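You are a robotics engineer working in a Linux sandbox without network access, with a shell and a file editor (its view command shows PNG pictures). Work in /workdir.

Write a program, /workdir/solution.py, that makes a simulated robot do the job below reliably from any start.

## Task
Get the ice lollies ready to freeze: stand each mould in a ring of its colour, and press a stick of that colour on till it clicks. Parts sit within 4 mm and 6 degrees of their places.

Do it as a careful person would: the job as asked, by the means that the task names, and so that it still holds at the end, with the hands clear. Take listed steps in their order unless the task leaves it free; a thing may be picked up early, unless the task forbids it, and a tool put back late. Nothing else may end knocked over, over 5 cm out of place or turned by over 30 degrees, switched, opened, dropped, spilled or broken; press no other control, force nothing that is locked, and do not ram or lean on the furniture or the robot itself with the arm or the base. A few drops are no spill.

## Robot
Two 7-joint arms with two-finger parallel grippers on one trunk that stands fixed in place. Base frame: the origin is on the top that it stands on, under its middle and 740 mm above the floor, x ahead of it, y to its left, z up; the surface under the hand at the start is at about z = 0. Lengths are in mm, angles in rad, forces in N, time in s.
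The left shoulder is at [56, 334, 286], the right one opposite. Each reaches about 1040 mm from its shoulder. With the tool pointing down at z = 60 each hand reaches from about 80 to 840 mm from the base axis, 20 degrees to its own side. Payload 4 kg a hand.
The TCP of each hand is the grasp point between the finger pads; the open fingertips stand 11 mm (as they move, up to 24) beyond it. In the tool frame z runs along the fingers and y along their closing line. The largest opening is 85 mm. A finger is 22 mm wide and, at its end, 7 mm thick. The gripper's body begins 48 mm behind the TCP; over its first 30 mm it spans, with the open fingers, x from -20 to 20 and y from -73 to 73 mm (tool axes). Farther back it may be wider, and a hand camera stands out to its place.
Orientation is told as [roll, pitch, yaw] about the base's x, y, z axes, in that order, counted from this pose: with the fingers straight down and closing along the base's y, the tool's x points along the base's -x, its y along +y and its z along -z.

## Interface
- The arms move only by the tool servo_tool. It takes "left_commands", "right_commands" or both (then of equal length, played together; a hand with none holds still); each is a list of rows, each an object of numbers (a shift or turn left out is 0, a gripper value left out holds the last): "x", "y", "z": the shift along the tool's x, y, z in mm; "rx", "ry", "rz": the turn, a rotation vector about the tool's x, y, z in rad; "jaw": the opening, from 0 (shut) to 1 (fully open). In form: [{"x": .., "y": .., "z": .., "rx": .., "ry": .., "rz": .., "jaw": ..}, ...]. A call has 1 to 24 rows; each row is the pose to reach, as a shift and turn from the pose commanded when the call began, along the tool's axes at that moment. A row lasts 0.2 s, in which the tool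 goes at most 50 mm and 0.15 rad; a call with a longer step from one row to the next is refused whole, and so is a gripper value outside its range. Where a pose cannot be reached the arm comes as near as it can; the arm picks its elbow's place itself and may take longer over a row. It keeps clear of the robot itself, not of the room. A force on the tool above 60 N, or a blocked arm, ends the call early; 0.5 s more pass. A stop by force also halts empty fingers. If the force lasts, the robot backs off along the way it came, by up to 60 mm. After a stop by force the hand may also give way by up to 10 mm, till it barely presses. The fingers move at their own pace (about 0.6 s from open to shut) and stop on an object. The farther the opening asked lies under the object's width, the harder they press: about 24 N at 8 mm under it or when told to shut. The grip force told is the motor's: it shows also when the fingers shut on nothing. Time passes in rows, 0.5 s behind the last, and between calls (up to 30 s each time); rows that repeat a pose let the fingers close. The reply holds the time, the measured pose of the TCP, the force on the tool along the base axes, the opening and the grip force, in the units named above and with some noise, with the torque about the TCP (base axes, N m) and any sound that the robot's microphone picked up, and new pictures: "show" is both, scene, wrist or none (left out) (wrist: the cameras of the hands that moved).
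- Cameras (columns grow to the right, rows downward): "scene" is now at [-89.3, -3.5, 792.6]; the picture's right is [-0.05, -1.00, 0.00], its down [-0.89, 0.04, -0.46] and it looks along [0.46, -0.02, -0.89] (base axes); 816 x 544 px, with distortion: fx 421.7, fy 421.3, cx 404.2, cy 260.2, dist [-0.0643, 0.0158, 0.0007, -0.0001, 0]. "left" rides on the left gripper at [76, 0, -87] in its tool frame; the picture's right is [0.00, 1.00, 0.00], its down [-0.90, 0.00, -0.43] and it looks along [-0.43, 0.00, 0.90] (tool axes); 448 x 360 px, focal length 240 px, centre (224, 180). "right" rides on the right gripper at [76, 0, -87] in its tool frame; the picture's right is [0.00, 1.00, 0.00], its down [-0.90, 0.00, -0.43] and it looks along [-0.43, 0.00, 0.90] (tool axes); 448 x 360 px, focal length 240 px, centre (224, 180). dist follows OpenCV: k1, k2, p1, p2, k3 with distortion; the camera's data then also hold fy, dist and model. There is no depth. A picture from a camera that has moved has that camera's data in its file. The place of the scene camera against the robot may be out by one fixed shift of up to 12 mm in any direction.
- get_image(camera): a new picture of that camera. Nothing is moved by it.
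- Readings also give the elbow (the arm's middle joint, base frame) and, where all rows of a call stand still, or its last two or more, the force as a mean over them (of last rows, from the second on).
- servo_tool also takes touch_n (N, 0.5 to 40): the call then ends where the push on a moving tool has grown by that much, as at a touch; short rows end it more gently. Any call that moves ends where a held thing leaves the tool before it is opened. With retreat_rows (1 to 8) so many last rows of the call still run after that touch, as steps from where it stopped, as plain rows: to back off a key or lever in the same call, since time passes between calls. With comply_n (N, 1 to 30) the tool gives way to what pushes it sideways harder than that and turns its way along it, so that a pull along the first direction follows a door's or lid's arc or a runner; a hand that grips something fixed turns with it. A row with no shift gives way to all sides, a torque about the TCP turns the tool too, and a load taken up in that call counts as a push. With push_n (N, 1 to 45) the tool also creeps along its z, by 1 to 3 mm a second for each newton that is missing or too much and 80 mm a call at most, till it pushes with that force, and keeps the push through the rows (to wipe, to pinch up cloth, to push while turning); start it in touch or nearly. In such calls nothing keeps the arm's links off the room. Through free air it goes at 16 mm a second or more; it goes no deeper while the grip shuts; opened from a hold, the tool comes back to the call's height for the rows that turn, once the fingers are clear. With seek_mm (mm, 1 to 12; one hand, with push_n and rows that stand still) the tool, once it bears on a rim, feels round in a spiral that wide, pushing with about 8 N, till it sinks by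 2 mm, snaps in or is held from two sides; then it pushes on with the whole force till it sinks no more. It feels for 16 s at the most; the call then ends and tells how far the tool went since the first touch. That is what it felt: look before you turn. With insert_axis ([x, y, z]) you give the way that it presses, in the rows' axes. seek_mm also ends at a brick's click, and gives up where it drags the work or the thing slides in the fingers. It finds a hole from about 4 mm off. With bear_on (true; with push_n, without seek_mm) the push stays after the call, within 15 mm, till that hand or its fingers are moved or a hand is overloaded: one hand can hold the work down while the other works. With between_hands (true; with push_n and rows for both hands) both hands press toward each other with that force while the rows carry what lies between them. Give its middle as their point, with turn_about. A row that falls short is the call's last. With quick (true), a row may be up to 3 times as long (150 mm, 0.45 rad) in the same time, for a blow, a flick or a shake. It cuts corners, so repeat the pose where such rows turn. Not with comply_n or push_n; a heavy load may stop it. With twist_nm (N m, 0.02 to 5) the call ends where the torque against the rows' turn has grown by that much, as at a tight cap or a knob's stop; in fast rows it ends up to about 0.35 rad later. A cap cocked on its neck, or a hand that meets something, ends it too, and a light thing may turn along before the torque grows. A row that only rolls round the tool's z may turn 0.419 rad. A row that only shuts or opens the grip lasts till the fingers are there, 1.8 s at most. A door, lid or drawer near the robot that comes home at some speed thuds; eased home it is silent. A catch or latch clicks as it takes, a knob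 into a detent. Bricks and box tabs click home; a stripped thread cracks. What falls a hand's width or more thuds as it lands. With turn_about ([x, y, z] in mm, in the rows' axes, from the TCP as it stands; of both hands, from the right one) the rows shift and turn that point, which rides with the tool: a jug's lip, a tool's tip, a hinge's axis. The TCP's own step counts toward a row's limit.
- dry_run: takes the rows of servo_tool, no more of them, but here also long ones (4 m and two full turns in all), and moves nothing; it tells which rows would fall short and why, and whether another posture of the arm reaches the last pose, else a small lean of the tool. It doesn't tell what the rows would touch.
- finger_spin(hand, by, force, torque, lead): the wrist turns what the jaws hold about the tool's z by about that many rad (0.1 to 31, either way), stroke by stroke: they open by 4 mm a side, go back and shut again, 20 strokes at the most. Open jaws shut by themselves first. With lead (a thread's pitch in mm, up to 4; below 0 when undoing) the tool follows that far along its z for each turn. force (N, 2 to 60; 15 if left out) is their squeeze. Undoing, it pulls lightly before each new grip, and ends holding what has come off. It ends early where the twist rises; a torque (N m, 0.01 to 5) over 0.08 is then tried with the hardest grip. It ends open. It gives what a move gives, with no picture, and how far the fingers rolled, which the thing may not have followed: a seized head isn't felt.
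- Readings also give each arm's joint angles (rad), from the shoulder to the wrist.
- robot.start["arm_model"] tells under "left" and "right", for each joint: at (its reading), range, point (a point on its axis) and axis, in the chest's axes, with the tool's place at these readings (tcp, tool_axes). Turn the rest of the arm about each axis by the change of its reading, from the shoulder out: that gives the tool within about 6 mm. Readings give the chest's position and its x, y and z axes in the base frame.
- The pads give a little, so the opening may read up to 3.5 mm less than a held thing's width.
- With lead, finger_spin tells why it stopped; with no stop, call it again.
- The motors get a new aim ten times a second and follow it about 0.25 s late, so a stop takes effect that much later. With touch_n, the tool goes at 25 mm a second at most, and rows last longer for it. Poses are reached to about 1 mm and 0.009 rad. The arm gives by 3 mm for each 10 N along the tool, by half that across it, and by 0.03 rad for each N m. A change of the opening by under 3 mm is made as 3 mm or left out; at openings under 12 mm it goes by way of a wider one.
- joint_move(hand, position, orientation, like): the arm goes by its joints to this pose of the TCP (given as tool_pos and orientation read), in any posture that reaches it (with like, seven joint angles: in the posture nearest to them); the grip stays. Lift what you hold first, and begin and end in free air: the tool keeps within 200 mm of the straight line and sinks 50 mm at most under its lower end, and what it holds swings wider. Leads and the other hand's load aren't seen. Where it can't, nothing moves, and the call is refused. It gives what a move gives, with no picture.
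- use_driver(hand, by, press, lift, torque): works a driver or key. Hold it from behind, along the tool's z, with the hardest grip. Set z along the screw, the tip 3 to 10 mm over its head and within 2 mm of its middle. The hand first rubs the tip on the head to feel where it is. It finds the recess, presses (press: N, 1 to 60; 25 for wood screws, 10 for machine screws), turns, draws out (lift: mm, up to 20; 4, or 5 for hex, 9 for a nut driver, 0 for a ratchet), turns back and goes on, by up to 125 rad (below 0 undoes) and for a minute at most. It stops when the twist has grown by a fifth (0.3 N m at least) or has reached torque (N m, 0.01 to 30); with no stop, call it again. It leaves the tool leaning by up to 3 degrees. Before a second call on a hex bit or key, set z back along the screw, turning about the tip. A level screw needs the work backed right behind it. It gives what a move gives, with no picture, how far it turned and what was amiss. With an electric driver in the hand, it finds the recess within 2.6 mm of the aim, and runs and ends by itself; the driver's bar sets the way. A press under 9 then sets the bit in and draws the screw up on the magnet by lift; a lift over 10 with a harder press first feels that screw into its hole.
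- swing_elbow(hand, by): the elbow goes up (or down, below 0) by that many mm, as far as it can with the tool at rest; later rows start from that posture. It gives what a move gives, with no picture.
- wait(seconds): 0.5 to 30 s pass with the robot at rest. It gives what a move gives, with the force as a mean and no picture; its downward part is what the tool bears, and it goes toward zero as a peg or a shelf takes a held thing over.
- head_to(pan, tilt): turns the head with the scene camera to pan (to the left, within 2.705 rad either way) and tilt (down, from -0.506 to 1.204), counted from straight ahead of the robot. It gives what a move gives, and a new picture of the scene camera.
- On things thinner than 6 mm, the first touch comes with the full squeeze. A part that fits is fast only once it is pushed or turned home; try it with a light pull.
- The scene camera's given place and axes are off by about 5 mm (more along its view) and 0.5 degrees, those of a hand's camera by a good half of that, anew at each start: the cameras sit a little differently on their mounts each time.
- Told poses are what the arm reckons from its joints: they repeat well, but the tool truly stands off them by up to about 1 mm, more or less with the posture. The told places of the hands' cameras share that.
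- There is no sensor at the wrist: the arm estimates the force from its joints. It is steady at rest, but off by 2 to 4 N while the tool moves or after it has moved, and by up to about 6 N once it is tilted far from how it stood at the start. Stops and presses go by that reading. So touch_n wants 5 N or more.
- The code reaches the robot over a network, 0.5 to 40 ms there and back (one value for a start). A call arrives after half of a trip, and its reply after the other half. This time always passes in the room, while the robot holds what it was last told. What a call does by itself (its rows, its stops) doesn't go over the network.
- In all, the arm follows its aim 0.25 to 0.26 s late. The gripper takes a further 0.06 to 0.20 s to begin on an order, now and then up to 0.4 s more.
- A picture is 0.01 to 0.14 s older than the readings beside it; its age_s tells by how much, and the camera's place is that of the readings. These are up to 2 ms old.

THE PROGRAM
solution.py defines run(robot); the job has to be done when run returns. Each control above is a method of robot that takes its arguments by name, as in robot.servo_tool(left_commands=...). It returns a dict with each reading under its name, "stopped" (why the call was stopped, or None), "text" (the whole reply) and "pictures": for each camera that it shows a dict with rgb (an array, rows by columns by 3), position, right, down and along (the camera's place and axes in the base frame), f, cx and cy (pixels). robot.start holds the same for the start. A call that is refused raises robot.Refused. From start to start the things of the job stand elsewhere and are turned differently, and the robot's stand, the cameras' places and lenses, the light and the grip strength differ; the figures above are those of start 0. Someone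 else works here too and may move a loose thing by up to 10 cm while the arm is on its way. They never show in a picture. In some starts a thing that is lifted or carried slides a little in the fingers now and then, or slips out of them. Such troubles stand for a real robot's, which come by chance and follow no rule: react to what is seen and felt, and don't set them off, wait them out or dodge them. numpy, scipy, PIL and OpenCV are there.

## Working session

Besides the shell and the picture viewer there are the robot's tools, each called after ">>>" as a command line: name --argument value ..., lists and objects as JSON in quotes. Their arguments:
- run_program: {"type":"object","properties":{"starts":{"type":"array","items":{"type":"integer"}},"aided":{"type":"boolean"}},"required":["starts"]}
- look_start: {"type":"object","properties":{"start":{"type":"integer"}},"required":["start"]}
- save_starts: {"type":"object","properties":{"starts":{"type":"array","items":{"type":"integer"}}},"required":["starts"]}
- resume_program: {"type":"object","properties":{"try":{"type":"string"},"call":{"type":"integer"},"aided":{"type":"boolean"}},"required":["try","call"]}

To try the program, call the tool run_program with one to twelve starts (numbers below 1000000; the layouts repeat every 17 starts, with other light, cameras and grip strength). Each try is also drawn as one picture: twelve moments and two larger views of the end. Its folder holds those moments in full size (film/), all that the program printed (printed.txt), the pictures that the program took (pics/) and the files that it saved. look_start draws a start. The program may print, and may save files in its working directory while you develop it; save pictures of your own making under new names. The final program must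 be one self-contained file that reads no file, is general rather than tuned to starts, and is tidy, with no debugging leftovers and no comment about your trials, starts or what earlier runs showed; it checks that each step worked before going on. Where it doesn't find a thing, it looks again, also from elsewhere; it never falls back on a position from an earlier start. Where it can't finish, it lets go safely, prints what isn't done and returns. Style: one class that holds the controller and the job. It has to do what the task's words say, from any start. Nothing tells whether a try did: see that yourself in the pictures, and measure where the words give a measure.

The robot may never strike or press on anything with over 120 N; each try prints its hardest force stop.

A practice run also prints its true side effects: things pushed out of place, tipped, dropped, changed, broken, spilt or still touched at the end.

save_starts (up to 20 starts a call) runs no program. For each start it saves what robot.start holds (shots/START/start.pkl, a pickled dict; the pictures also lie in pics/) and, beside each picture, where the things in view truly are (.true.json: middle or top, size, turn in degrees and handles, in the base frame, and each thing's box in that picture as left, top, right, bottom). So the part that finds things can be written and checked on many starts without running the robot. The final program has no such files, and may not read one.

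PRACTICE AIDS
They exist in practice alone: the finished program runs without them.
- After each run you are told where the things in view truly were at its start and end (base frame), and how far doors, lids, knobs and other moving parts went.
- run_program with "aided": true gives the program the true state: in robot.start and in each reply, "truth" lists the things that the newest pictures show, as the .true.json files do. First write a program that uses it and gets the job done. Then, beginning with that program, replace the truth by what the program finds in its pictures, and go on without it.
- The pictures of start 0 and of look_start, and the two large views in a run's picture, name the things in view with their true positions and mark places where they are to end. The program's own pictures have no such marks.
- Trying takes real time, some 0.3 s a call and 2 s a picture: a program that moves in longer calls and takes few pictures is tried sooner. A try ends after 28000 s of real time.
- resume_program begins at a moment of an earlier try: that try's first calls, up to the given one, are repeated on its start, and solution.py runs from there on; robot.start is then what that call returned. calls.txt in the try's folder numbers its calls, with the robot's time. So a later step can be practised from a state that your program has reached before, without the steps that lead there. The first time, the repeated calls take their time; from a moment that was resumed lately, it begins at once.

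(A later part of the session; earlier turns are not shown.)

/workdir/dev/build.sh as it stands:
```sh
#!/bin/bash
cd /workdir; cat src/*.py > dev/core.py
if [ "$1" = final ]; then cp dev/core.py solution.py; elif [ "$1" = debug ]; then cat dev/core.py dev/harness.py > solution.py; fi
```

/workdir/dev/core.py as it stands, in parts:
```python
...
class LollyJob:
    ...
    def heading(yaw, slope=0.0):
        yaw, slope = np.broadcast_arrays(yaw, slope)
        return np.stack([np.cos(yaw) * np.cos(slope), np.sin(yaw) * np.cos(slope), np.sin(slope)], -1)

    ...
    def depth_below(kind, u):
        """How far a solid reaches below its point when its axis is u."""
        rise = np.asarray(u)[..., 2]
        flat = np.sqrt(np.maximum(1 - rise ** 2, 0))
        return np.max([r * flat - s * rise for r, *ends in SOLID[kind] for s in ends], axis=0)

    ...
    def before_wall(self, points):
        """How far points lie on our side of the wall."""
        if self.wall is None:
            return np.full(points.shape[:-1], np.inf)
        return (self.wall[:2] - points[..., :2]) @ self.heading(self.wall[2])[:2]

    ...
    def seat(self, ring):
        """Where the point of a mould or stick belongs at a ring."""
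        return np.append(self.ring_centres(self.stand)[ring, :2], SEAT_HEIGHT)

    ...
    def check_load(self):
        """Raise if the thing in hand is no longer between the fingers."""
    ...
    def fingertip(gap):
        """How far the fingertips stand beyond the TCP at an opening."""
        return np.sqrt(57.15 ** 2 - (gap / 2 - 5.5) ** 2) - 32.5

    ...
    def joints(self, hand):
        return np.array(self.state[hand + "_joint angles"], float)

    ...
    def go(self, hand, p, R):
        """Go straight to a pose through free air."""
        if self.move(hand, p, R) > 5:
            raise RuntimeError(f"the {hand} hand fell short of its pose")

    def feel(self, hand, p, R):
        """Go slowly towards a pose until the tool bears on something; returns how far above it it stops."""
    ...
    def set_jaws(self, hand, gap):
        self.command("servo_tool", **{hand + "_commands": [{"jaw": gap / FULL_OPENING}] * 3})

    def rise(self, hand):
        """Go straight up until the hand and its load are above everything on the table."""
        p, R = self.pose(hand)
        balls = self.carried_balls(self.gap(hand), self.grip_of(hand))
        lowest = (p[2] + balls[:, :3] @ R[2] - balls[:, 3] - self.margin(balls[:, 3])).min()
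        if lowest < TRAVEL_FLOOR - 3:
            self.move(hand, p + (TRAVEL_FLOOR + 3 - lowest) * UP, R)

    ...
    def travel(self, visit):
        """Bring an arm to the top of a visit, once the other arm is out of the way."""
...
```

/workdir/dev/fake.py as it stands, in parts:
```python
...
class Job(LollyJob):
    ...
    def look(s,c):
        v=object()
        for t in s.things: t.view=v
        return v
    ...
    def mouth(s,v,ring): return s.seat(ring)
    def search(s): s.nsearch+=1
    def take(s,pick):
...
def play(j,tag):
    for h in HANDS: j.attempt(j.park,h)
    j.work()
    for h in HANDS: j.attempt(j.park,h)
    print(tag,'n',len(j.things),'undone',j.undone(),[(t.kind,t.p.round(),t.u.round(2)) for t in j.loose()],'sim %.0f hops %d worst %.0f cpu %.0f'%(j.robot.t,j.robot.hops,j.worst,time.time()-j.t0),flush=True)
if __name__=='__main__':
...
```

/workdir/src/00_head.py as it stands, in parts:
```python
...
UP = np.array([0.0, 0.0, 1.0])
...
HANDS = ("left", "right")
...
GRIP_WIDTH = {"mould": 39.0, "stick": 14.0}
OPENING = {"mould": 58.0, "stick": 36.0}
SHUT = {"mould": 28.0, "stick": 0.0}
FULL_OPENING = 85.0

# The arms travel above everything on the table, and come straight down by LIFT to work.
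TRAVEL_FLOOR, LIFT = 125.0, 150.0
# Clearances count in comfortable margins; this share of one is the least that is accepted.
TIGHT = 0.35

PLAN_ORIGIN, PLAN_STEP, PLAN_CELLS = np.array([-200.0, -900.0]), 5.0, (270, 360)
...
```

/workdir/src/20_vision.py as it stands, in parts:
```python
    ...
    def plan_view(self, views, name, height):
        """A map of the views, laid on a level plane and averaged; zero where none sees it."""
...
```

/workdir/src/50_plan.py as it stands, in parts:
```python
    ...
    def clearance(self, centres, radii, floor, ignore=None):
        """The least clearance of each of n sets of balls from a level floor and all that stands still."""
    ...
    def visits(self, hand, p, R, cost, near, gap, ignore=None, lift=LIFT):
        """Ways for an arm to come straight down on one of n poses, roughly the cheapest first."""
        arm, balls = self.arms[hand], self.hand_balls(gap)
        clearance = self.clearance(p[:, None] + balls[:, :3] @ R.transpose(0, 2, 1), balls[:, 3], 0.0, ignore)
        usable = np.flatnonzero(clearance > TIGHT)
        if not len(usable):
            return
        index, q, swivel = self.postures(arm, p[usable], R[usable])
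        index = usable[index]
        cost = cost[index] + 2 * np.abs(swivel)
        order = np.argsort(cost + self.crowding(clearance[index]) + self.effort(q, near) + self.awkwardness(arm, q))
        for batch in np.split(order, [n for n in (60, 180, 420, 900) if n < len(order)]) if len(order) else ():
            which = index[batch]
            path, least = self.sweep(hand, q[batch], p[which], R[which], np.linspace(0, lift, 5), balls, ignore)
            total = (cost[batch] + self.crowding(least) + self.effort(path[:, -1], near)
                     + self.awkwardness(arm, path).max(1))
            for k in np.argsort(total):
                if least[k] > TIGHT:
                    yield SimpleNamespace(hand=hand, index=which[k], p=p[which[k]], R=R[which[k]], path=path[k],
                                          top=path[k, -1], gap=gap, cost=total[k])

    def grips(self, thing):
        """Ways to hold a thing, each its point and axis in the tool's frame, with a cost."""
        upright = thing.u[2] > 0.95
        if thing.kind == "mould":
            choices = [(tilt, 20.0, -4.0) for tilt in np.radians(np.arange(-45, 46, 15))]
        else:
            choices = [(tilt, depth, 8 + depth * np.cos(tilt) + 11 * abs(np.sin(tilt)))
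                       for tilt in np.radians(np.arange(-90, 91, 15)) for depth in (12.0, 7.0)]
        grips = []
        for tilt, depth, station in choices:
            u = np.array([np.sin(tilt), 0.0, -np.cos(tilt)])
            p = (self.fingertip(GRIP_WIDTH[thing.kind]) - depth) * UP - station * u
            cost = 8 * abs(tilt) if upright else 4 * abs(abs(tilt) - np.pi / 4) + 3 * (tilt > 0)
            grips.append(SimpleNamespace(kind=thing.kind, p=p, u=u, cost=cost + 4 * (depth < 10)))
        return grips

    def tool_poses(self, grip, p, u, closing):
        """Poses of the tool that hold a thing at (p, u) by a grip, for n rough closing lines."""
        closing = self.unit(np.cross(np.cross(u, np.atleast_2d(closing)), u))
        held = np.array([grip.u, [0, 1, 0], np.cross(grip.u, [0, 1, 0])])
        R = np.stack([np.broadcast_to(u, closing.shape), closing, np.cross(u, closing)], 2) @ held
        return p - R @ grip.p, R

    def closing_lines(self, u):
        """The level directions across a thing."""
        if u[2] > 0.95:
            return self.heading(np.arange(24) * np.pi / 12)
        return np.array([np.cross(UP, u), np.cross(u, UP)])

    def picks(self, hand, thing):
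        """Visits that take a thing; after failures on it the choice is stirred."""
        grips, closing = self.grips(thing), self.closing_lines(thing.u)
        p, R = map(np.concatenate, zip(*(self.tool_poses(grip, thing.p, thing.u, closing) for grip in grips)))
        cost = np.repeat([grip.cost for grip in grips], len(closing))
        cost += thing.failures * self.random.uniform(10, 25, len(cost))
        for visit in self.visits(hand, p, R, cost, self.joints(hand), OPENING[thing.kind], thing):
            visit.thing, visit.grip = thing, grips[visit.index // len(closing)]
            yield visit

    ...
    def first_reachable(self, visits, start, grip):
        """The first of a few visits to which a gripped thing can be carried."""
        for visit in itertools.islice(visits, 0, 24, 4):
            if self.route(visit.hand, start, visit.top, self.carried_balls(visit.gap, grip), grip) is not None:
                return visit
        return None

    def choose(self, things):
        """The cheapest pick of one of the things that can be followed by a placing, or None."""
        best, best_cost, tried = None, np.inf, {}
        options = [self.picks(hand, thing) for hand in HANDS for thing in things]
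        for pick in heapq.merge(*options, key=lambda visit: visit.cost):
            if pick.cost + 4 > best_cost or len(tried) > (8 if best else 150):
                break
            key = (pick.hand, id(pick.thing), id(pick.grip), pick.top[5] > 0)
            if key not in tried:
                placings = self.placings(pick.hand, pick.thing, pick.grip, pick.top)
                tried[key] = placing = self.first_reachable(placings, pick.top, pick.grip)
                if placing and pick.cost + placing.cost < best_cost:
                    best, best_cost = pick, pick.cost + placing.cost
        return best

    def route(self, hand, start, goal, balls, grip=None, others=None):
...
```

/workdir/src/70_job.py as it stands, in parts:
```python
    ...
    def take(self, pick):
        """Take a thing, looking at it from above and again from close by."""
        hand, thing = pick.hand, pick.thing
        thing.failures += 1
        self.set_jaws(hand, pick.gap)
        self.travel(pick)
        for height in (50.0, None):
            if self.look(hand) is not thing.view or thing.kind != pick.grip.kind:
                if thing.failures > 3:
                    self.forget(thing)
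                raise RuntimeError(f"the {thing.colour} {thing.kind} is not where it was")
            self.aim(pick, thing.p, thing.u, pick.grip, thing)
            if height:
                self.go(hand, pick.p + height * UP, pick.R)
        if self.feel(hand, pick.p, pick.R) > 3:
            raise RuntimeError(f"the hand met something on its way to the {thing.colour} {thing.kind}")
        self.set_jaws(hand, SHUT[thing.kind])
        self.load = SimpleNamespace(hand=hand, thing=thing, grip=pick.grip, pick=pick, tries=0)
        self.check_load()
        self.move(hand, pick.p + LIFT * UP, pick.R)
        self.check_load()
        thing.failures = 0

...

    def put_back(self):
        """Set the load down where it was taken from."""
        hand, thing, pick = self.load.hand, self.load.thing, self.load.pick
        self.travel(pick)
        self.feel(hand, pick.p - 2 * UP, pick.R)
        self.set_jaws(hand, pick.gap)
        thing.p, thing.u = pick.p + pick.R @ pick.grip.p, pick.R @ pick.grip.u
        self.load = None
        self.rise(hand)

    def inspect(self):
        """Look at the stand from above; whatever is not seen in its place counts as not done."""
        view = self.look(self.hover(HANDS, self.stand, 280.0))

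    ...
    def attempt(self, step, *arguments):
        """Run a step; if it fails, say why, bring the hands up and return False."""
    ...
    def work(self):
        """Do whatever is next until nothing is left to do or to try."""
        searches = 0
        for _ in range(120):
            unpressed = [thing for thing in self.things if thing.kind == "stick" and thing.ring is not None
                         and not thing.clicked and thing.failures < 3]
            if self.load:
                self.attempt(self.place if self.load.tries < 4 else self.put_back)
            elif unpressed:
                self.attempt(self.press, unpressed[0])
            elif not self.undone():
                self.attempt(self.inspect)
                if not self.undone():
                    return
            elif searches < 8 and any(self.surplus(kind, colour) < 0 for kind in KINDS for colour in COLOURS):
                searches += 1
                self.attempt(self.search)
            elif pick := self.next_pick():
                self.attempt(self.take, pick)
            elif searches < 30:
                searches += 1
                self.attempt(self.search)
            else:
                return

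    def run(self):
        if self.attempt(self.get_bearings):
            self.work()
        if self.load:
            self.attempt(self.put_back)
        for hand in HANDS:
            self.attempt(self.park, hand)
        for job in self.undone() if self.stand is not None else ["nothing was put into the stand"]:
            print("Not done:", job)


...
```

```bash
cd /workdir && python - <<'E'
def sub(f,a,b):
    s=open(f).read(); assert s.count(a)==1,(f,a,s.count(a)); open(f,'w').write(s.replace(a,b))
f='src/50_plan.py'
s=open(f).read(); i=s.index('    def grips('); k=s.index('    def tool_poses(')
s=s[:i]+'''    def grips(self, kind, upright):
        """Ways to hold a thing, the best first: its point and axis in the tool's frame, and a cost."""
        costs = {tilt: abs(tilt) / 7 for tilt in (0, -15, 15, -30, 30, -45, 45)} if upright else LYING_GRIP_COSTS
        grips = []
        for (tilt, cost), (depth, surcharge) in itertools.product(costs.items(), GRIP_DEPTHS[kind]):
            u = np.array([np.sin(np.radians(tilt)), 0.0, -np.cos(np.radians(tilt))])
            station = -4.0 if kind == "mould" else 8 - depth * u[2] + 11 * abs(u[0])
            p = (self.fingertip(GRIP_WIDTH[kind]) - depth) * UP - station * u
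            grips.append(SimpleNamespace(kind=kind, p=p, u=u, cost=cost + surcharge))
        return grips

'''+s[k:]
open(f,'w').write(s)
sub(f,'self.grips(thing), self.closing_lines(thing.u)','self.grips(thing.kind, thing.u[2] > 0.95), self.closing_lines(thing.u)')
sub(f,'''        """The cheapest pick of one of the things that can be followed by a placing, or None."""
        best, best_cost, tried = None, np.inf, {}
''','''        """The cheapest pick of one of the things, counting what has to follow it, or None."""
        best, best_cost, tried = None, np.inf, set()
''')
sub(f,'''len(tried) > (8 if best else 150):''','''len(tried) > (20 if best else 150):''')
sub(f,'''                placings = self.placings(pick.hand, pick.thing, pick.grip, pick.top)
                tried[key] = placing = self.first_reachable(placings, pick.top, pick.grip)
                if placing and pick.cost + placing.cost < best_cost:
                    best, best_cost = pick, pick.cost + placing.cost
        return best
''','''                tried.add(key)
                placings = self.placings(pick.hand, pick.thing, pick.grip, pick.top)
                placing = self.first_reachable(placings, pick.top, pick.grip)
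                cost = pick.cost + min(placing.cost if placing else np.inf, self.regrip_cost(pick.thing, pick.grip))
                if cost < best_cost:
                    best, best_cost = pick, cost
        return best

    @staticmethod
    def regrip_cost(thing, grip):
        """What it costs to lay a stick down the other way round, which only a crosswise grip has use for."""
        return 26.0 + 10 * thing.failures if thing.kind == "stick" and abs(grip.u[0]) > 0.8 else np.inf

    def layings(self, hand, stick, grip):
        """Visits that lay a gripped stick on a bare part of the table, where the best grip can take it."""
        table = self.plan_view([self.look("scene")], "white", 0.0)
        bare = (cv2.blur(table, (25, 25)).ravel() < -0.9) & (self.cells % 50 == 0).all(1)
        spots = np.column_stack([self.cells[bare], np.full(bare.sum(), self.depth_below("stick", self.heading(0.0)))])
        spots = spots[self.clearance(spots[:, None], np.array([65.0]), -1000.0) > 0.3]
        spots = spots[np.argsort(np.linalg.norm(spots - self.seat(1), axis=1))[:40]]
        lies = [(p, u) for p in spots for u in self.heading(np.arange(8) * np.pi / 4)]

        def visits(hand, grip, lies):
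            p, R = map(np.concatenate, zip(*(self.tool_poses(grip, p, u, self.closing_lines(u)) for p, u in lies)))
            return self.visits(hand, p, R, np.zeros(len(p)), self.joints(hand), OPENING["stick"])

        easy = lies and {visit.index // 2 for other in HANDS
                         for visit in itertools.islice(visits(other, self.grips("stick", False)[0], lies), 50)
                         if visit.clearance > 1.1}
        return visits(hand, grip, [lies[k] for k in easy]) if easy else ()
''')
sub(f,'top=path[k, -1], gap=gap, cost=total[k])','top=path[k, -1], gap=gap, clearance=least[k], cost=total[k])')
sub('src/00_head.py','''FULL_OPENING = 85.0
''','''FULL_OPENING = 85.0
# How far behind the fingertips a thing's axis crosses the pads, and the cost of that choice.
GRIP_DEPTHS = {"mould": ((20.0, 0.0),), "stick": ((12.0, 0.0), (7.0, 4.0))}
# Costs of the angles, in degrees, between the fingers and a lying stick; below 0 the camera is over the blade.
LYING_GRIP_COSTS = {-45: 0, -30: 1, -60: 4, 45: 4, 60: 5, -72: 8, 72: 8, 85: 11, -85: 12}
''')
f='src/70_job.py'
sub(f,'''        thing.failures += 1
        if placing is None:
            raise RuntimeError(f"the {thing.colour} {thing.kind} cannot be brought to a ring")
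''','''        if (placing.cost if placing else np.inf) > self.regrip_cost(thing, grip):
            laying = self.first_reachable(self.layings(hand, thing, grip), start, grip)
            if laying:
                self.set_down(laying)
                return
        thing.failures += 1
        if placing is None:
            raise RuntimeError(f"the {thing.colour} {thing.kind} cannot be brought to a ring")
''')
s=open(f).read(); i=s.index('    def put_back('); k=s.index('    def inspect(')
s=s[:i]+'''    def set_down(self, visit):
        """Let go of the load where a visit rests it on the table or the holder."""
        hand, thing, grip = self.load.hand, self.load.thing, self.load.grip
        self.travel(visit)
        self.go(hand, visit.p + 70 * UP, visit.R)
        self.feel(hand, visit.p - UP, visit.R)
        self.check_load()
        self.set_jaws(hand, visit.gap)
        self.load = None
        thing.p, thing.u = visit.p + visit.R @ grip.p, visit.R @ grip.u
        thing.failures += 1
        self.rise(hand)

'''+s[k:]
open(f,'w').write(s)
sub(f,'''            if self.load:
                self.attempt(self.place if self.load.tries < 4 else self.put_back)
''','''            if self.load and self.load.tries < 4:
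                self.attempt(self.place)
            elif self.load:
                self.attempt(self.set_down, self.load.pick)
''')
sub(f,'self.attempt(self.put_back)','self.attempt(self.set_down, self.load.pick)')
sub(f,'''        self.check_load()
        thing.failures = 0
''','''        self.check_load()
        thing.failures -= 1
''')
f='dev/fake.py'
sub(f,'''    def search(s)''','''    def plan_view(s,*a):
        ok=(s.cells[:,0]>-60)&(np.abs(s.cells[:,1])<600)&(s.before_wall(s.cells)>0)
        return np.where(ok,-1,1).reshape(PLAN_CELLS).astype(np.float32)
    def set_down(s,v):
        s.relaid+=1
        if s.verbose: print('  ',s.note,'-> laid at',v.p.round(),'cost %.1f'%v.cost)
        super().set_down(v)
    relaid=0
    def search(s)''')
sub(f,"'sim %.0f hops","'relaid',j.relaid,'sim %.0f hops")
E
dev/build.sh; export OMP_NUM_THREADS=1 OPENBLAS_NUM_THREADS=1; (python dev/fake.py -v 0 1 2 > /tmp/o1.txt 2>&1 ; python dev/fake.py 3 4 5 6 7 8 >> /tmp/o1.txt 2>&1 ) & python dev/fake.py 9 10 11 12 13 14 15 16 > /tmp/o2.txt 2>&1; wait; cat /tmp/o1.txt /tmp/o2.txt
```

```text
Traceback (most recent call last):
  File "/workdir/dev/fake.py", line 73, in <module>
    for i in [int(a) for a in sys.argv[1:] if a!='-v']: play(setup(i),i)
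                                                             ~~~~~^^^
  File "/workdir/dev/fake.py", line 54, in setup
    v=j.make_view('scene',s['pictures']['scene']); j.find_leaflet(v); j.stand=j.find_stand([v]); j.read_ring_colours(v)
                                                                                                 ~~~~~~~~~~~~~~~~~~~^^^
  File "/workdir/dev/core.py", line 426, in read_ring_colours
    band = self.ring_centres(self.stand)[:, None] + 23 * self.heading(np.arange(24) * np.pi / 12)
           ~~~~~~~~~~~~~~~~~^^^^^^^^^^^^
  File "/workdir/dev/core.py", line 100, in ring_centres
    return local @ self.turn(stand[2] * UP).T + [stand[0], stand[1], 0]
                             ~~~~~^^^
TypeError: 'NoneType' object is not subscriptable
Traceback (most recent call last):
  File "/workdir/dev/fake.py", line 73, in <module>
    for i in [int(a) for a in sys.argv[1:] if a!='-v']: play(setup(i),i)
                                                             ~~~~~^^^
  File "/workdir/dev/fake.py", line 54, in setup
    v=j.make_view('scene',s['pictures']['scene']); j.find_leaflet(v); j.stand=j.find_stand([v]); j.read_ring_colours(v)
                                                                                                 ~~~~~~~~~~~~~~~~~~~^^^
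  File "/workdir/dev/core.py", line 426, in read_ring_colours
    band = self.ring_centres(self.stand)[:, None] + 23 * self.heading(np.arange(24) * np.pi / 12)
           ~~~~~~~~~~~~~~~~~^^^^^^^^^^^^
  File "/workdir/dev/core.py", line 100, in ring_centres
    return local @ self.turn(stand[2] * UP).T + [stand[0], stand[1], 0]
                             ~~~~~^^^
TypeError: 'NoneType' object is not subscriptable
Traceback (most recent call last):
  File "/workdir/dev/fake.py", line 73, in <module>
    for i in [int(a) for a in sys.argv[1:] if a!='-v']: play(setup(i),i)
                                                             ~~~~~^^^
  File "/workdir/dev/fake.py", line 54, in setup
    v=j.make_view('scene',s['pictures']['scene']); j.find_leaflet(v); j.stand=j.find_stand([v]); j.read_ring_colours(v)
                                                                                                 ~~~~~~~~~~~~~~~~~~~^^^
  File "/workdir/dev/core.py", line 426, in read_ring_colours
    band = self.ring_centres(self.stand)[:, None] + 23 * self.heading(np.arange(24) * np.pi / 12)
           ~~~~~~~~~~~~~~~~~^^^^^^^^^^^^
  File "/workdir/dev/core.py", line 100, in ring_centres
    return local @ self.turn(stand[2] * UP).T + [stand[0], stand[1], 0]
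                             ~~~~~^^^
TypeError: 'NoneType' object is not subscriptable
```

```bash
cd /workdir && python - <<'E'
def sub(f,a,b):
    s=open(f).read(); assert s.count(a)==1,(f,a,s.count(a)); open(f,'w').write(s.replace(a,b))
sub('dev/fake.py','''    def plan_view(s,*a):
''','''    def plan_view(s,*a):
        if not s.things: return super().plan_view(*a)
''')
E
export OMP_NUM_THREADS=1 OPENBLAS_NUM_THREADS=1; (python dev/fake.py -v 0 1 2 > /tmp/o1.txt 2>&1 ; python dev/fake.py 3 4 5 6 7 8 >> /tmp/o1.txt 2>&1 ) & python dev/fake.py 9 10 11 12 13 14 15 16 > /tmp/o2.txt 2>&1; wait; cat /tmp/o1.txt /tmp/o2.txt
```

```text
   l green mould [535. 195.  80.] b0 e0 cost 2.6 -> ring 1 cost 2.5 t 26 cpu 1
   l purple mould [493.  96.  80.] b0 e0 cost 1.1 -> ring 4 cost 2.4 t 49 cpu 2
   l orange mould [428. 201.  80.] b0 e0 cost 1.9 -> ring 2 cost 3.6 t 73 cpu 2
   l green mould [218.  44.  80.] b0 e0 cost 3.2 -> ring 5 cost 2.0 t 95 cpu 2
   r orange mould [198. 207.  80.] b0 e0 cost 5.9 -> ring 3 cost 4.2 t 129 cpu 3
   l purple mould [351. 415.  80.] b-15 e0 cost 5.8 -> ring 0 cost 6.0 t 159 cpu 3
   l green stick [ 216. -295.   23.] b-45 e0 cost 9.3 -> ring 5 cost 8.5 t 193 cpu 3
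   l purple stick [ 210. -132.   23.] b-72 e0 cost 17.2 -> ring 4 cost 7.1 t 221 cpu 4
   r orange stick [155. 113.  23.] b72 e0 cost 17.2 -> ring 2 cost 9.8 t 260 cpu 5
   r purple stick [ 462. -303.   23.] b85 e0 cost 22.8 -> ring 0 cost 8.8 t 290 cpu 5
   r orange stick [ 505. -202.   23.] b-72 e0 cost 16.0 -> laid at [ 518. -268.   35.] cost 5.2
   r orange stick [ 500. -250.   23.] b-45 e0 cost 25.4 -> ring 3 cost 17.6 t 341 cpu 6
   r green stick [ 360. -450.   23.] b-85 e0 cost 31.5 -> laid at [ 500. -171.   36.] cost 3.7
   r green stick [ 500. -150.   23.] b-30 e0 cost 24.6 -> ring 1 cost 8.9 t 394 cpu 7
0 n 12 undone [] [] relaid 2 sim 408 hops 54 worst 32 cpu 7
   l green mould [472. 309.  80.] b0 e0 cost 2.1 -> ring 1 cost 3.8 t 26 cpu 1
   l orange mould [141.  30.  80.] b15 e0 cost 3.7 -> ring 2 cost 3.6 t 48 cpu 2
   l orange mould [284. 165.  80.] b15 e0 cost 4.8 -> ring 3 cost 4.3 t 71 cpu 2
   l purple mould [350. 305.  80.] b15 e0 cost 6.1 -> ring 4 cost 5.4 t 98 cpu 2
   r purple mould [159. 239.  80.] b30 e0 cost 10.6 -> ring 0 cost 6.2 t 131 cpu 3
   r green mould [177. 313.  80.] b30 e0 cost 11.1 -> ring 5 cost 8.1 t 158 cpu 3
   r purple stick [ 421. -226.   23.] b-45 e0 cost 7.1 -> ring 0 cost 8.6 t 188 cpu 4
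   r green stick [ 255. -384.   68.] b-30 e0 cost 8.4 -> ring 1 cost 5.2 t 214 cpu 4
   l orange stick [  40. -149.   23.] b-60 e0 cost 14.0 -> ring 2 cost 9.8 t 250 cpu 5
   r orange stick [ 459. -342.   23.] b60 e0 cost 15.4 -> ring 3 cost 12.1 t 286 cpu 6
   l purple stick [ 159. -182.   23.] b-72 e0 cost 20.8 -> ring 4 cost 17.7 t 326 cpu 6
place: the left arm has no place to rest
   r green stick [ 271. -464.   22.] b-85 e0 cost 33.3 -> ring 5 cost 21.7 t 366 cpu 7
1 n 12 undone [] [] relaid 0 sim 388 hops 52 worst 33 cpu 7
   l purple mould [421. 391.  80.] b0 e0 cost 2.1 -> ring 5 cost 3.3 t 24 cpu 1
   l orange mould [513. 223.  80.] b0 e0 cost 1.0 -> ring 2 cost 2.2 t 46 cpu 2
   l orange mould [401. 243.  80.] b0 e0 cost 1.7 -> ring 3 cost 2.3 t 69 cpu 2
   r green mould [484. -74.  80.] b0 e0 cost 3.4 -> ring 4 cost 2.3 t 98 cpu 2
   r purple mould [230. 187.  80.] b0 e0 cost 1.3 -> ring 1 cost 3.4 t 121 cpu 2
   r green mould [169.  64.  80.] b0 e0 cost 1.8 -> ring 0 cost 2.6 t 144 cpu 3
   r purple stick [218. -14.  23.] b-60 e0 cost 12.2 -> ring 5 cost 7.4 t 171 cpu 3
   l purple stick [ 155. -178.   23.] b60 e0 cost 13.8 -> ring 1 cost 6.6 t 206 cpu 4
   l orange stick [206. -97.  23.] b-60 e0 cost 7.9 -> ring 3 cost 8.6 t 232 cpu 4
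   r orange stick [ 350. -459.   23.] b-85 e0 cost 31.3 -> ring 2 cost 11.4 t 261 cpu 4
2 n 12 undone ['one green mould has no stick clicked on', 'one green mould has no stick clicked on'] [('stick', array([ 172., -332.,   23.]), array([-0.5 ,  0.87,  0.  ])), ('stick', array([ 464., -234.,   23.]), array([-0.75, -0.66,  0.  ]))] relaid 0 sim 275 hops 33 worst 31 cpu 5
3 n 12 undone ['one purple mould has no stick clicked on'] [('stick', array([ 540., -145.,   23.]), array([0.8, 0.6, 0. ]))] relaid 0 sim 323 hops 34 worst 19 cpu 5
4 n 12 undone ['one orange mould has no stick clicked on'] [('stick', array([133.,  37.,  23.]), array([-0.95, -0.33,  0.  ]))] relaid 0 sim 353 hops 49 worst 21 cpu 7
place: the right arm has no place to rest
5 n 12 undone ['one green mould has no stick clicked on', 'one green mould has no stick clicked on'] [('stick', array([ 220., -156.,   23.]), array([ 0.52, -0.86,  0.  ])), ('stick', array([ 150., -347.,   23.]), array([0.02, 1.  , 0.  ]))] relaid 0 sim 308 hops 40 worst 14 cpu 7
6 n 12 undone [] [] relaid 1 sim 397 hops 52 worst 20 cpu 10
7 n 11 undone ['one orange mould has no stick clicked on', 'one green mould has no stick clicked on'] [('stick', array([ 319., -340.,   23.]), array([ 0.93, -0.36,  0.  ]))] relaid 0 sim 309 hops 41 worst 23 cpu 5
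8 n 12 undone ['one green mould has no stick clicked on'] [('stick', array([ 174., -226.,   23.]), array([ 0.07, -1.  ,  0.  ]))] relaid 0 sim 349 hops 48 worst 23 cpu 7
place: the left arm has no place to rest
9 n 12 undone ['one purple mould has no stick clicked on', 'one orange mould has no stick clicked on'] [('stick', array([ 237., -272.,   23.]), array([ 0.74, -0.67,  0.  ])), ('stick', array([ 161., -376.,   23.]), array([-0.03,  1.  ,  0.  ]))] relaid 0 sim 319 hops 41 worst 18 cpu 5
10 n 12 undone ['one green mould has no stick clicked on', 'one orange mould has no stick clicked on', 'one green mould has no stick clicked on'] [('stick', array([ 214., -576.,   23.]), array([ 0.75, -0.66,  0.  ])), ('stick', array([ 459., -202.,   23.]), array([-0.87, -0.48,  0.  ])), ('stick', array([ 221., -330.,   23.]), array([0.03, 1.  , 0.  ]))] relaid 0 sim 287 hops 36 worst 23 cpu 5
11 n 12 undone [] [] relaid 1 sim 434 hops 61 worst 34 cpu 7
12 n 12 undone [] [] relaid 1 sim 418 hops 55 worst 52 cpu 6
13 n 12 undone ['one orange mould has no stick clicked on', 'one green mould has no stick clicked on', 'one purple mould has no stick clicked on'] [('stick', array([ 730., -261.,   23.]), array([ 1.  , -0.03,  0.  ])), ('stick', array([716., 126.,  23.]), array([0.45, 0.89, 0.  ])), ('stick', array([ 821., -146.,   23.]), array([0.33, 0.95, 0.  ]))] relaid 0 sim 254 hops 30 worst 13 cpu 7
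14 n 12 undone ['one purple mould has no stick clicked on'] [('stick', array([ 228., -376.,   23.]), array([ 0.98, -0.19,  0.  ]))] relaid 1 sim 361 hops 47 worst 23 cpu 6
15 n 12 undone [] [] relaid 0 sim 355 hops 45 worst 22 cpu 7
16 n 12 undone [] [] relaid 0 sim 351 hops 44 worst 20 cpu 7
```

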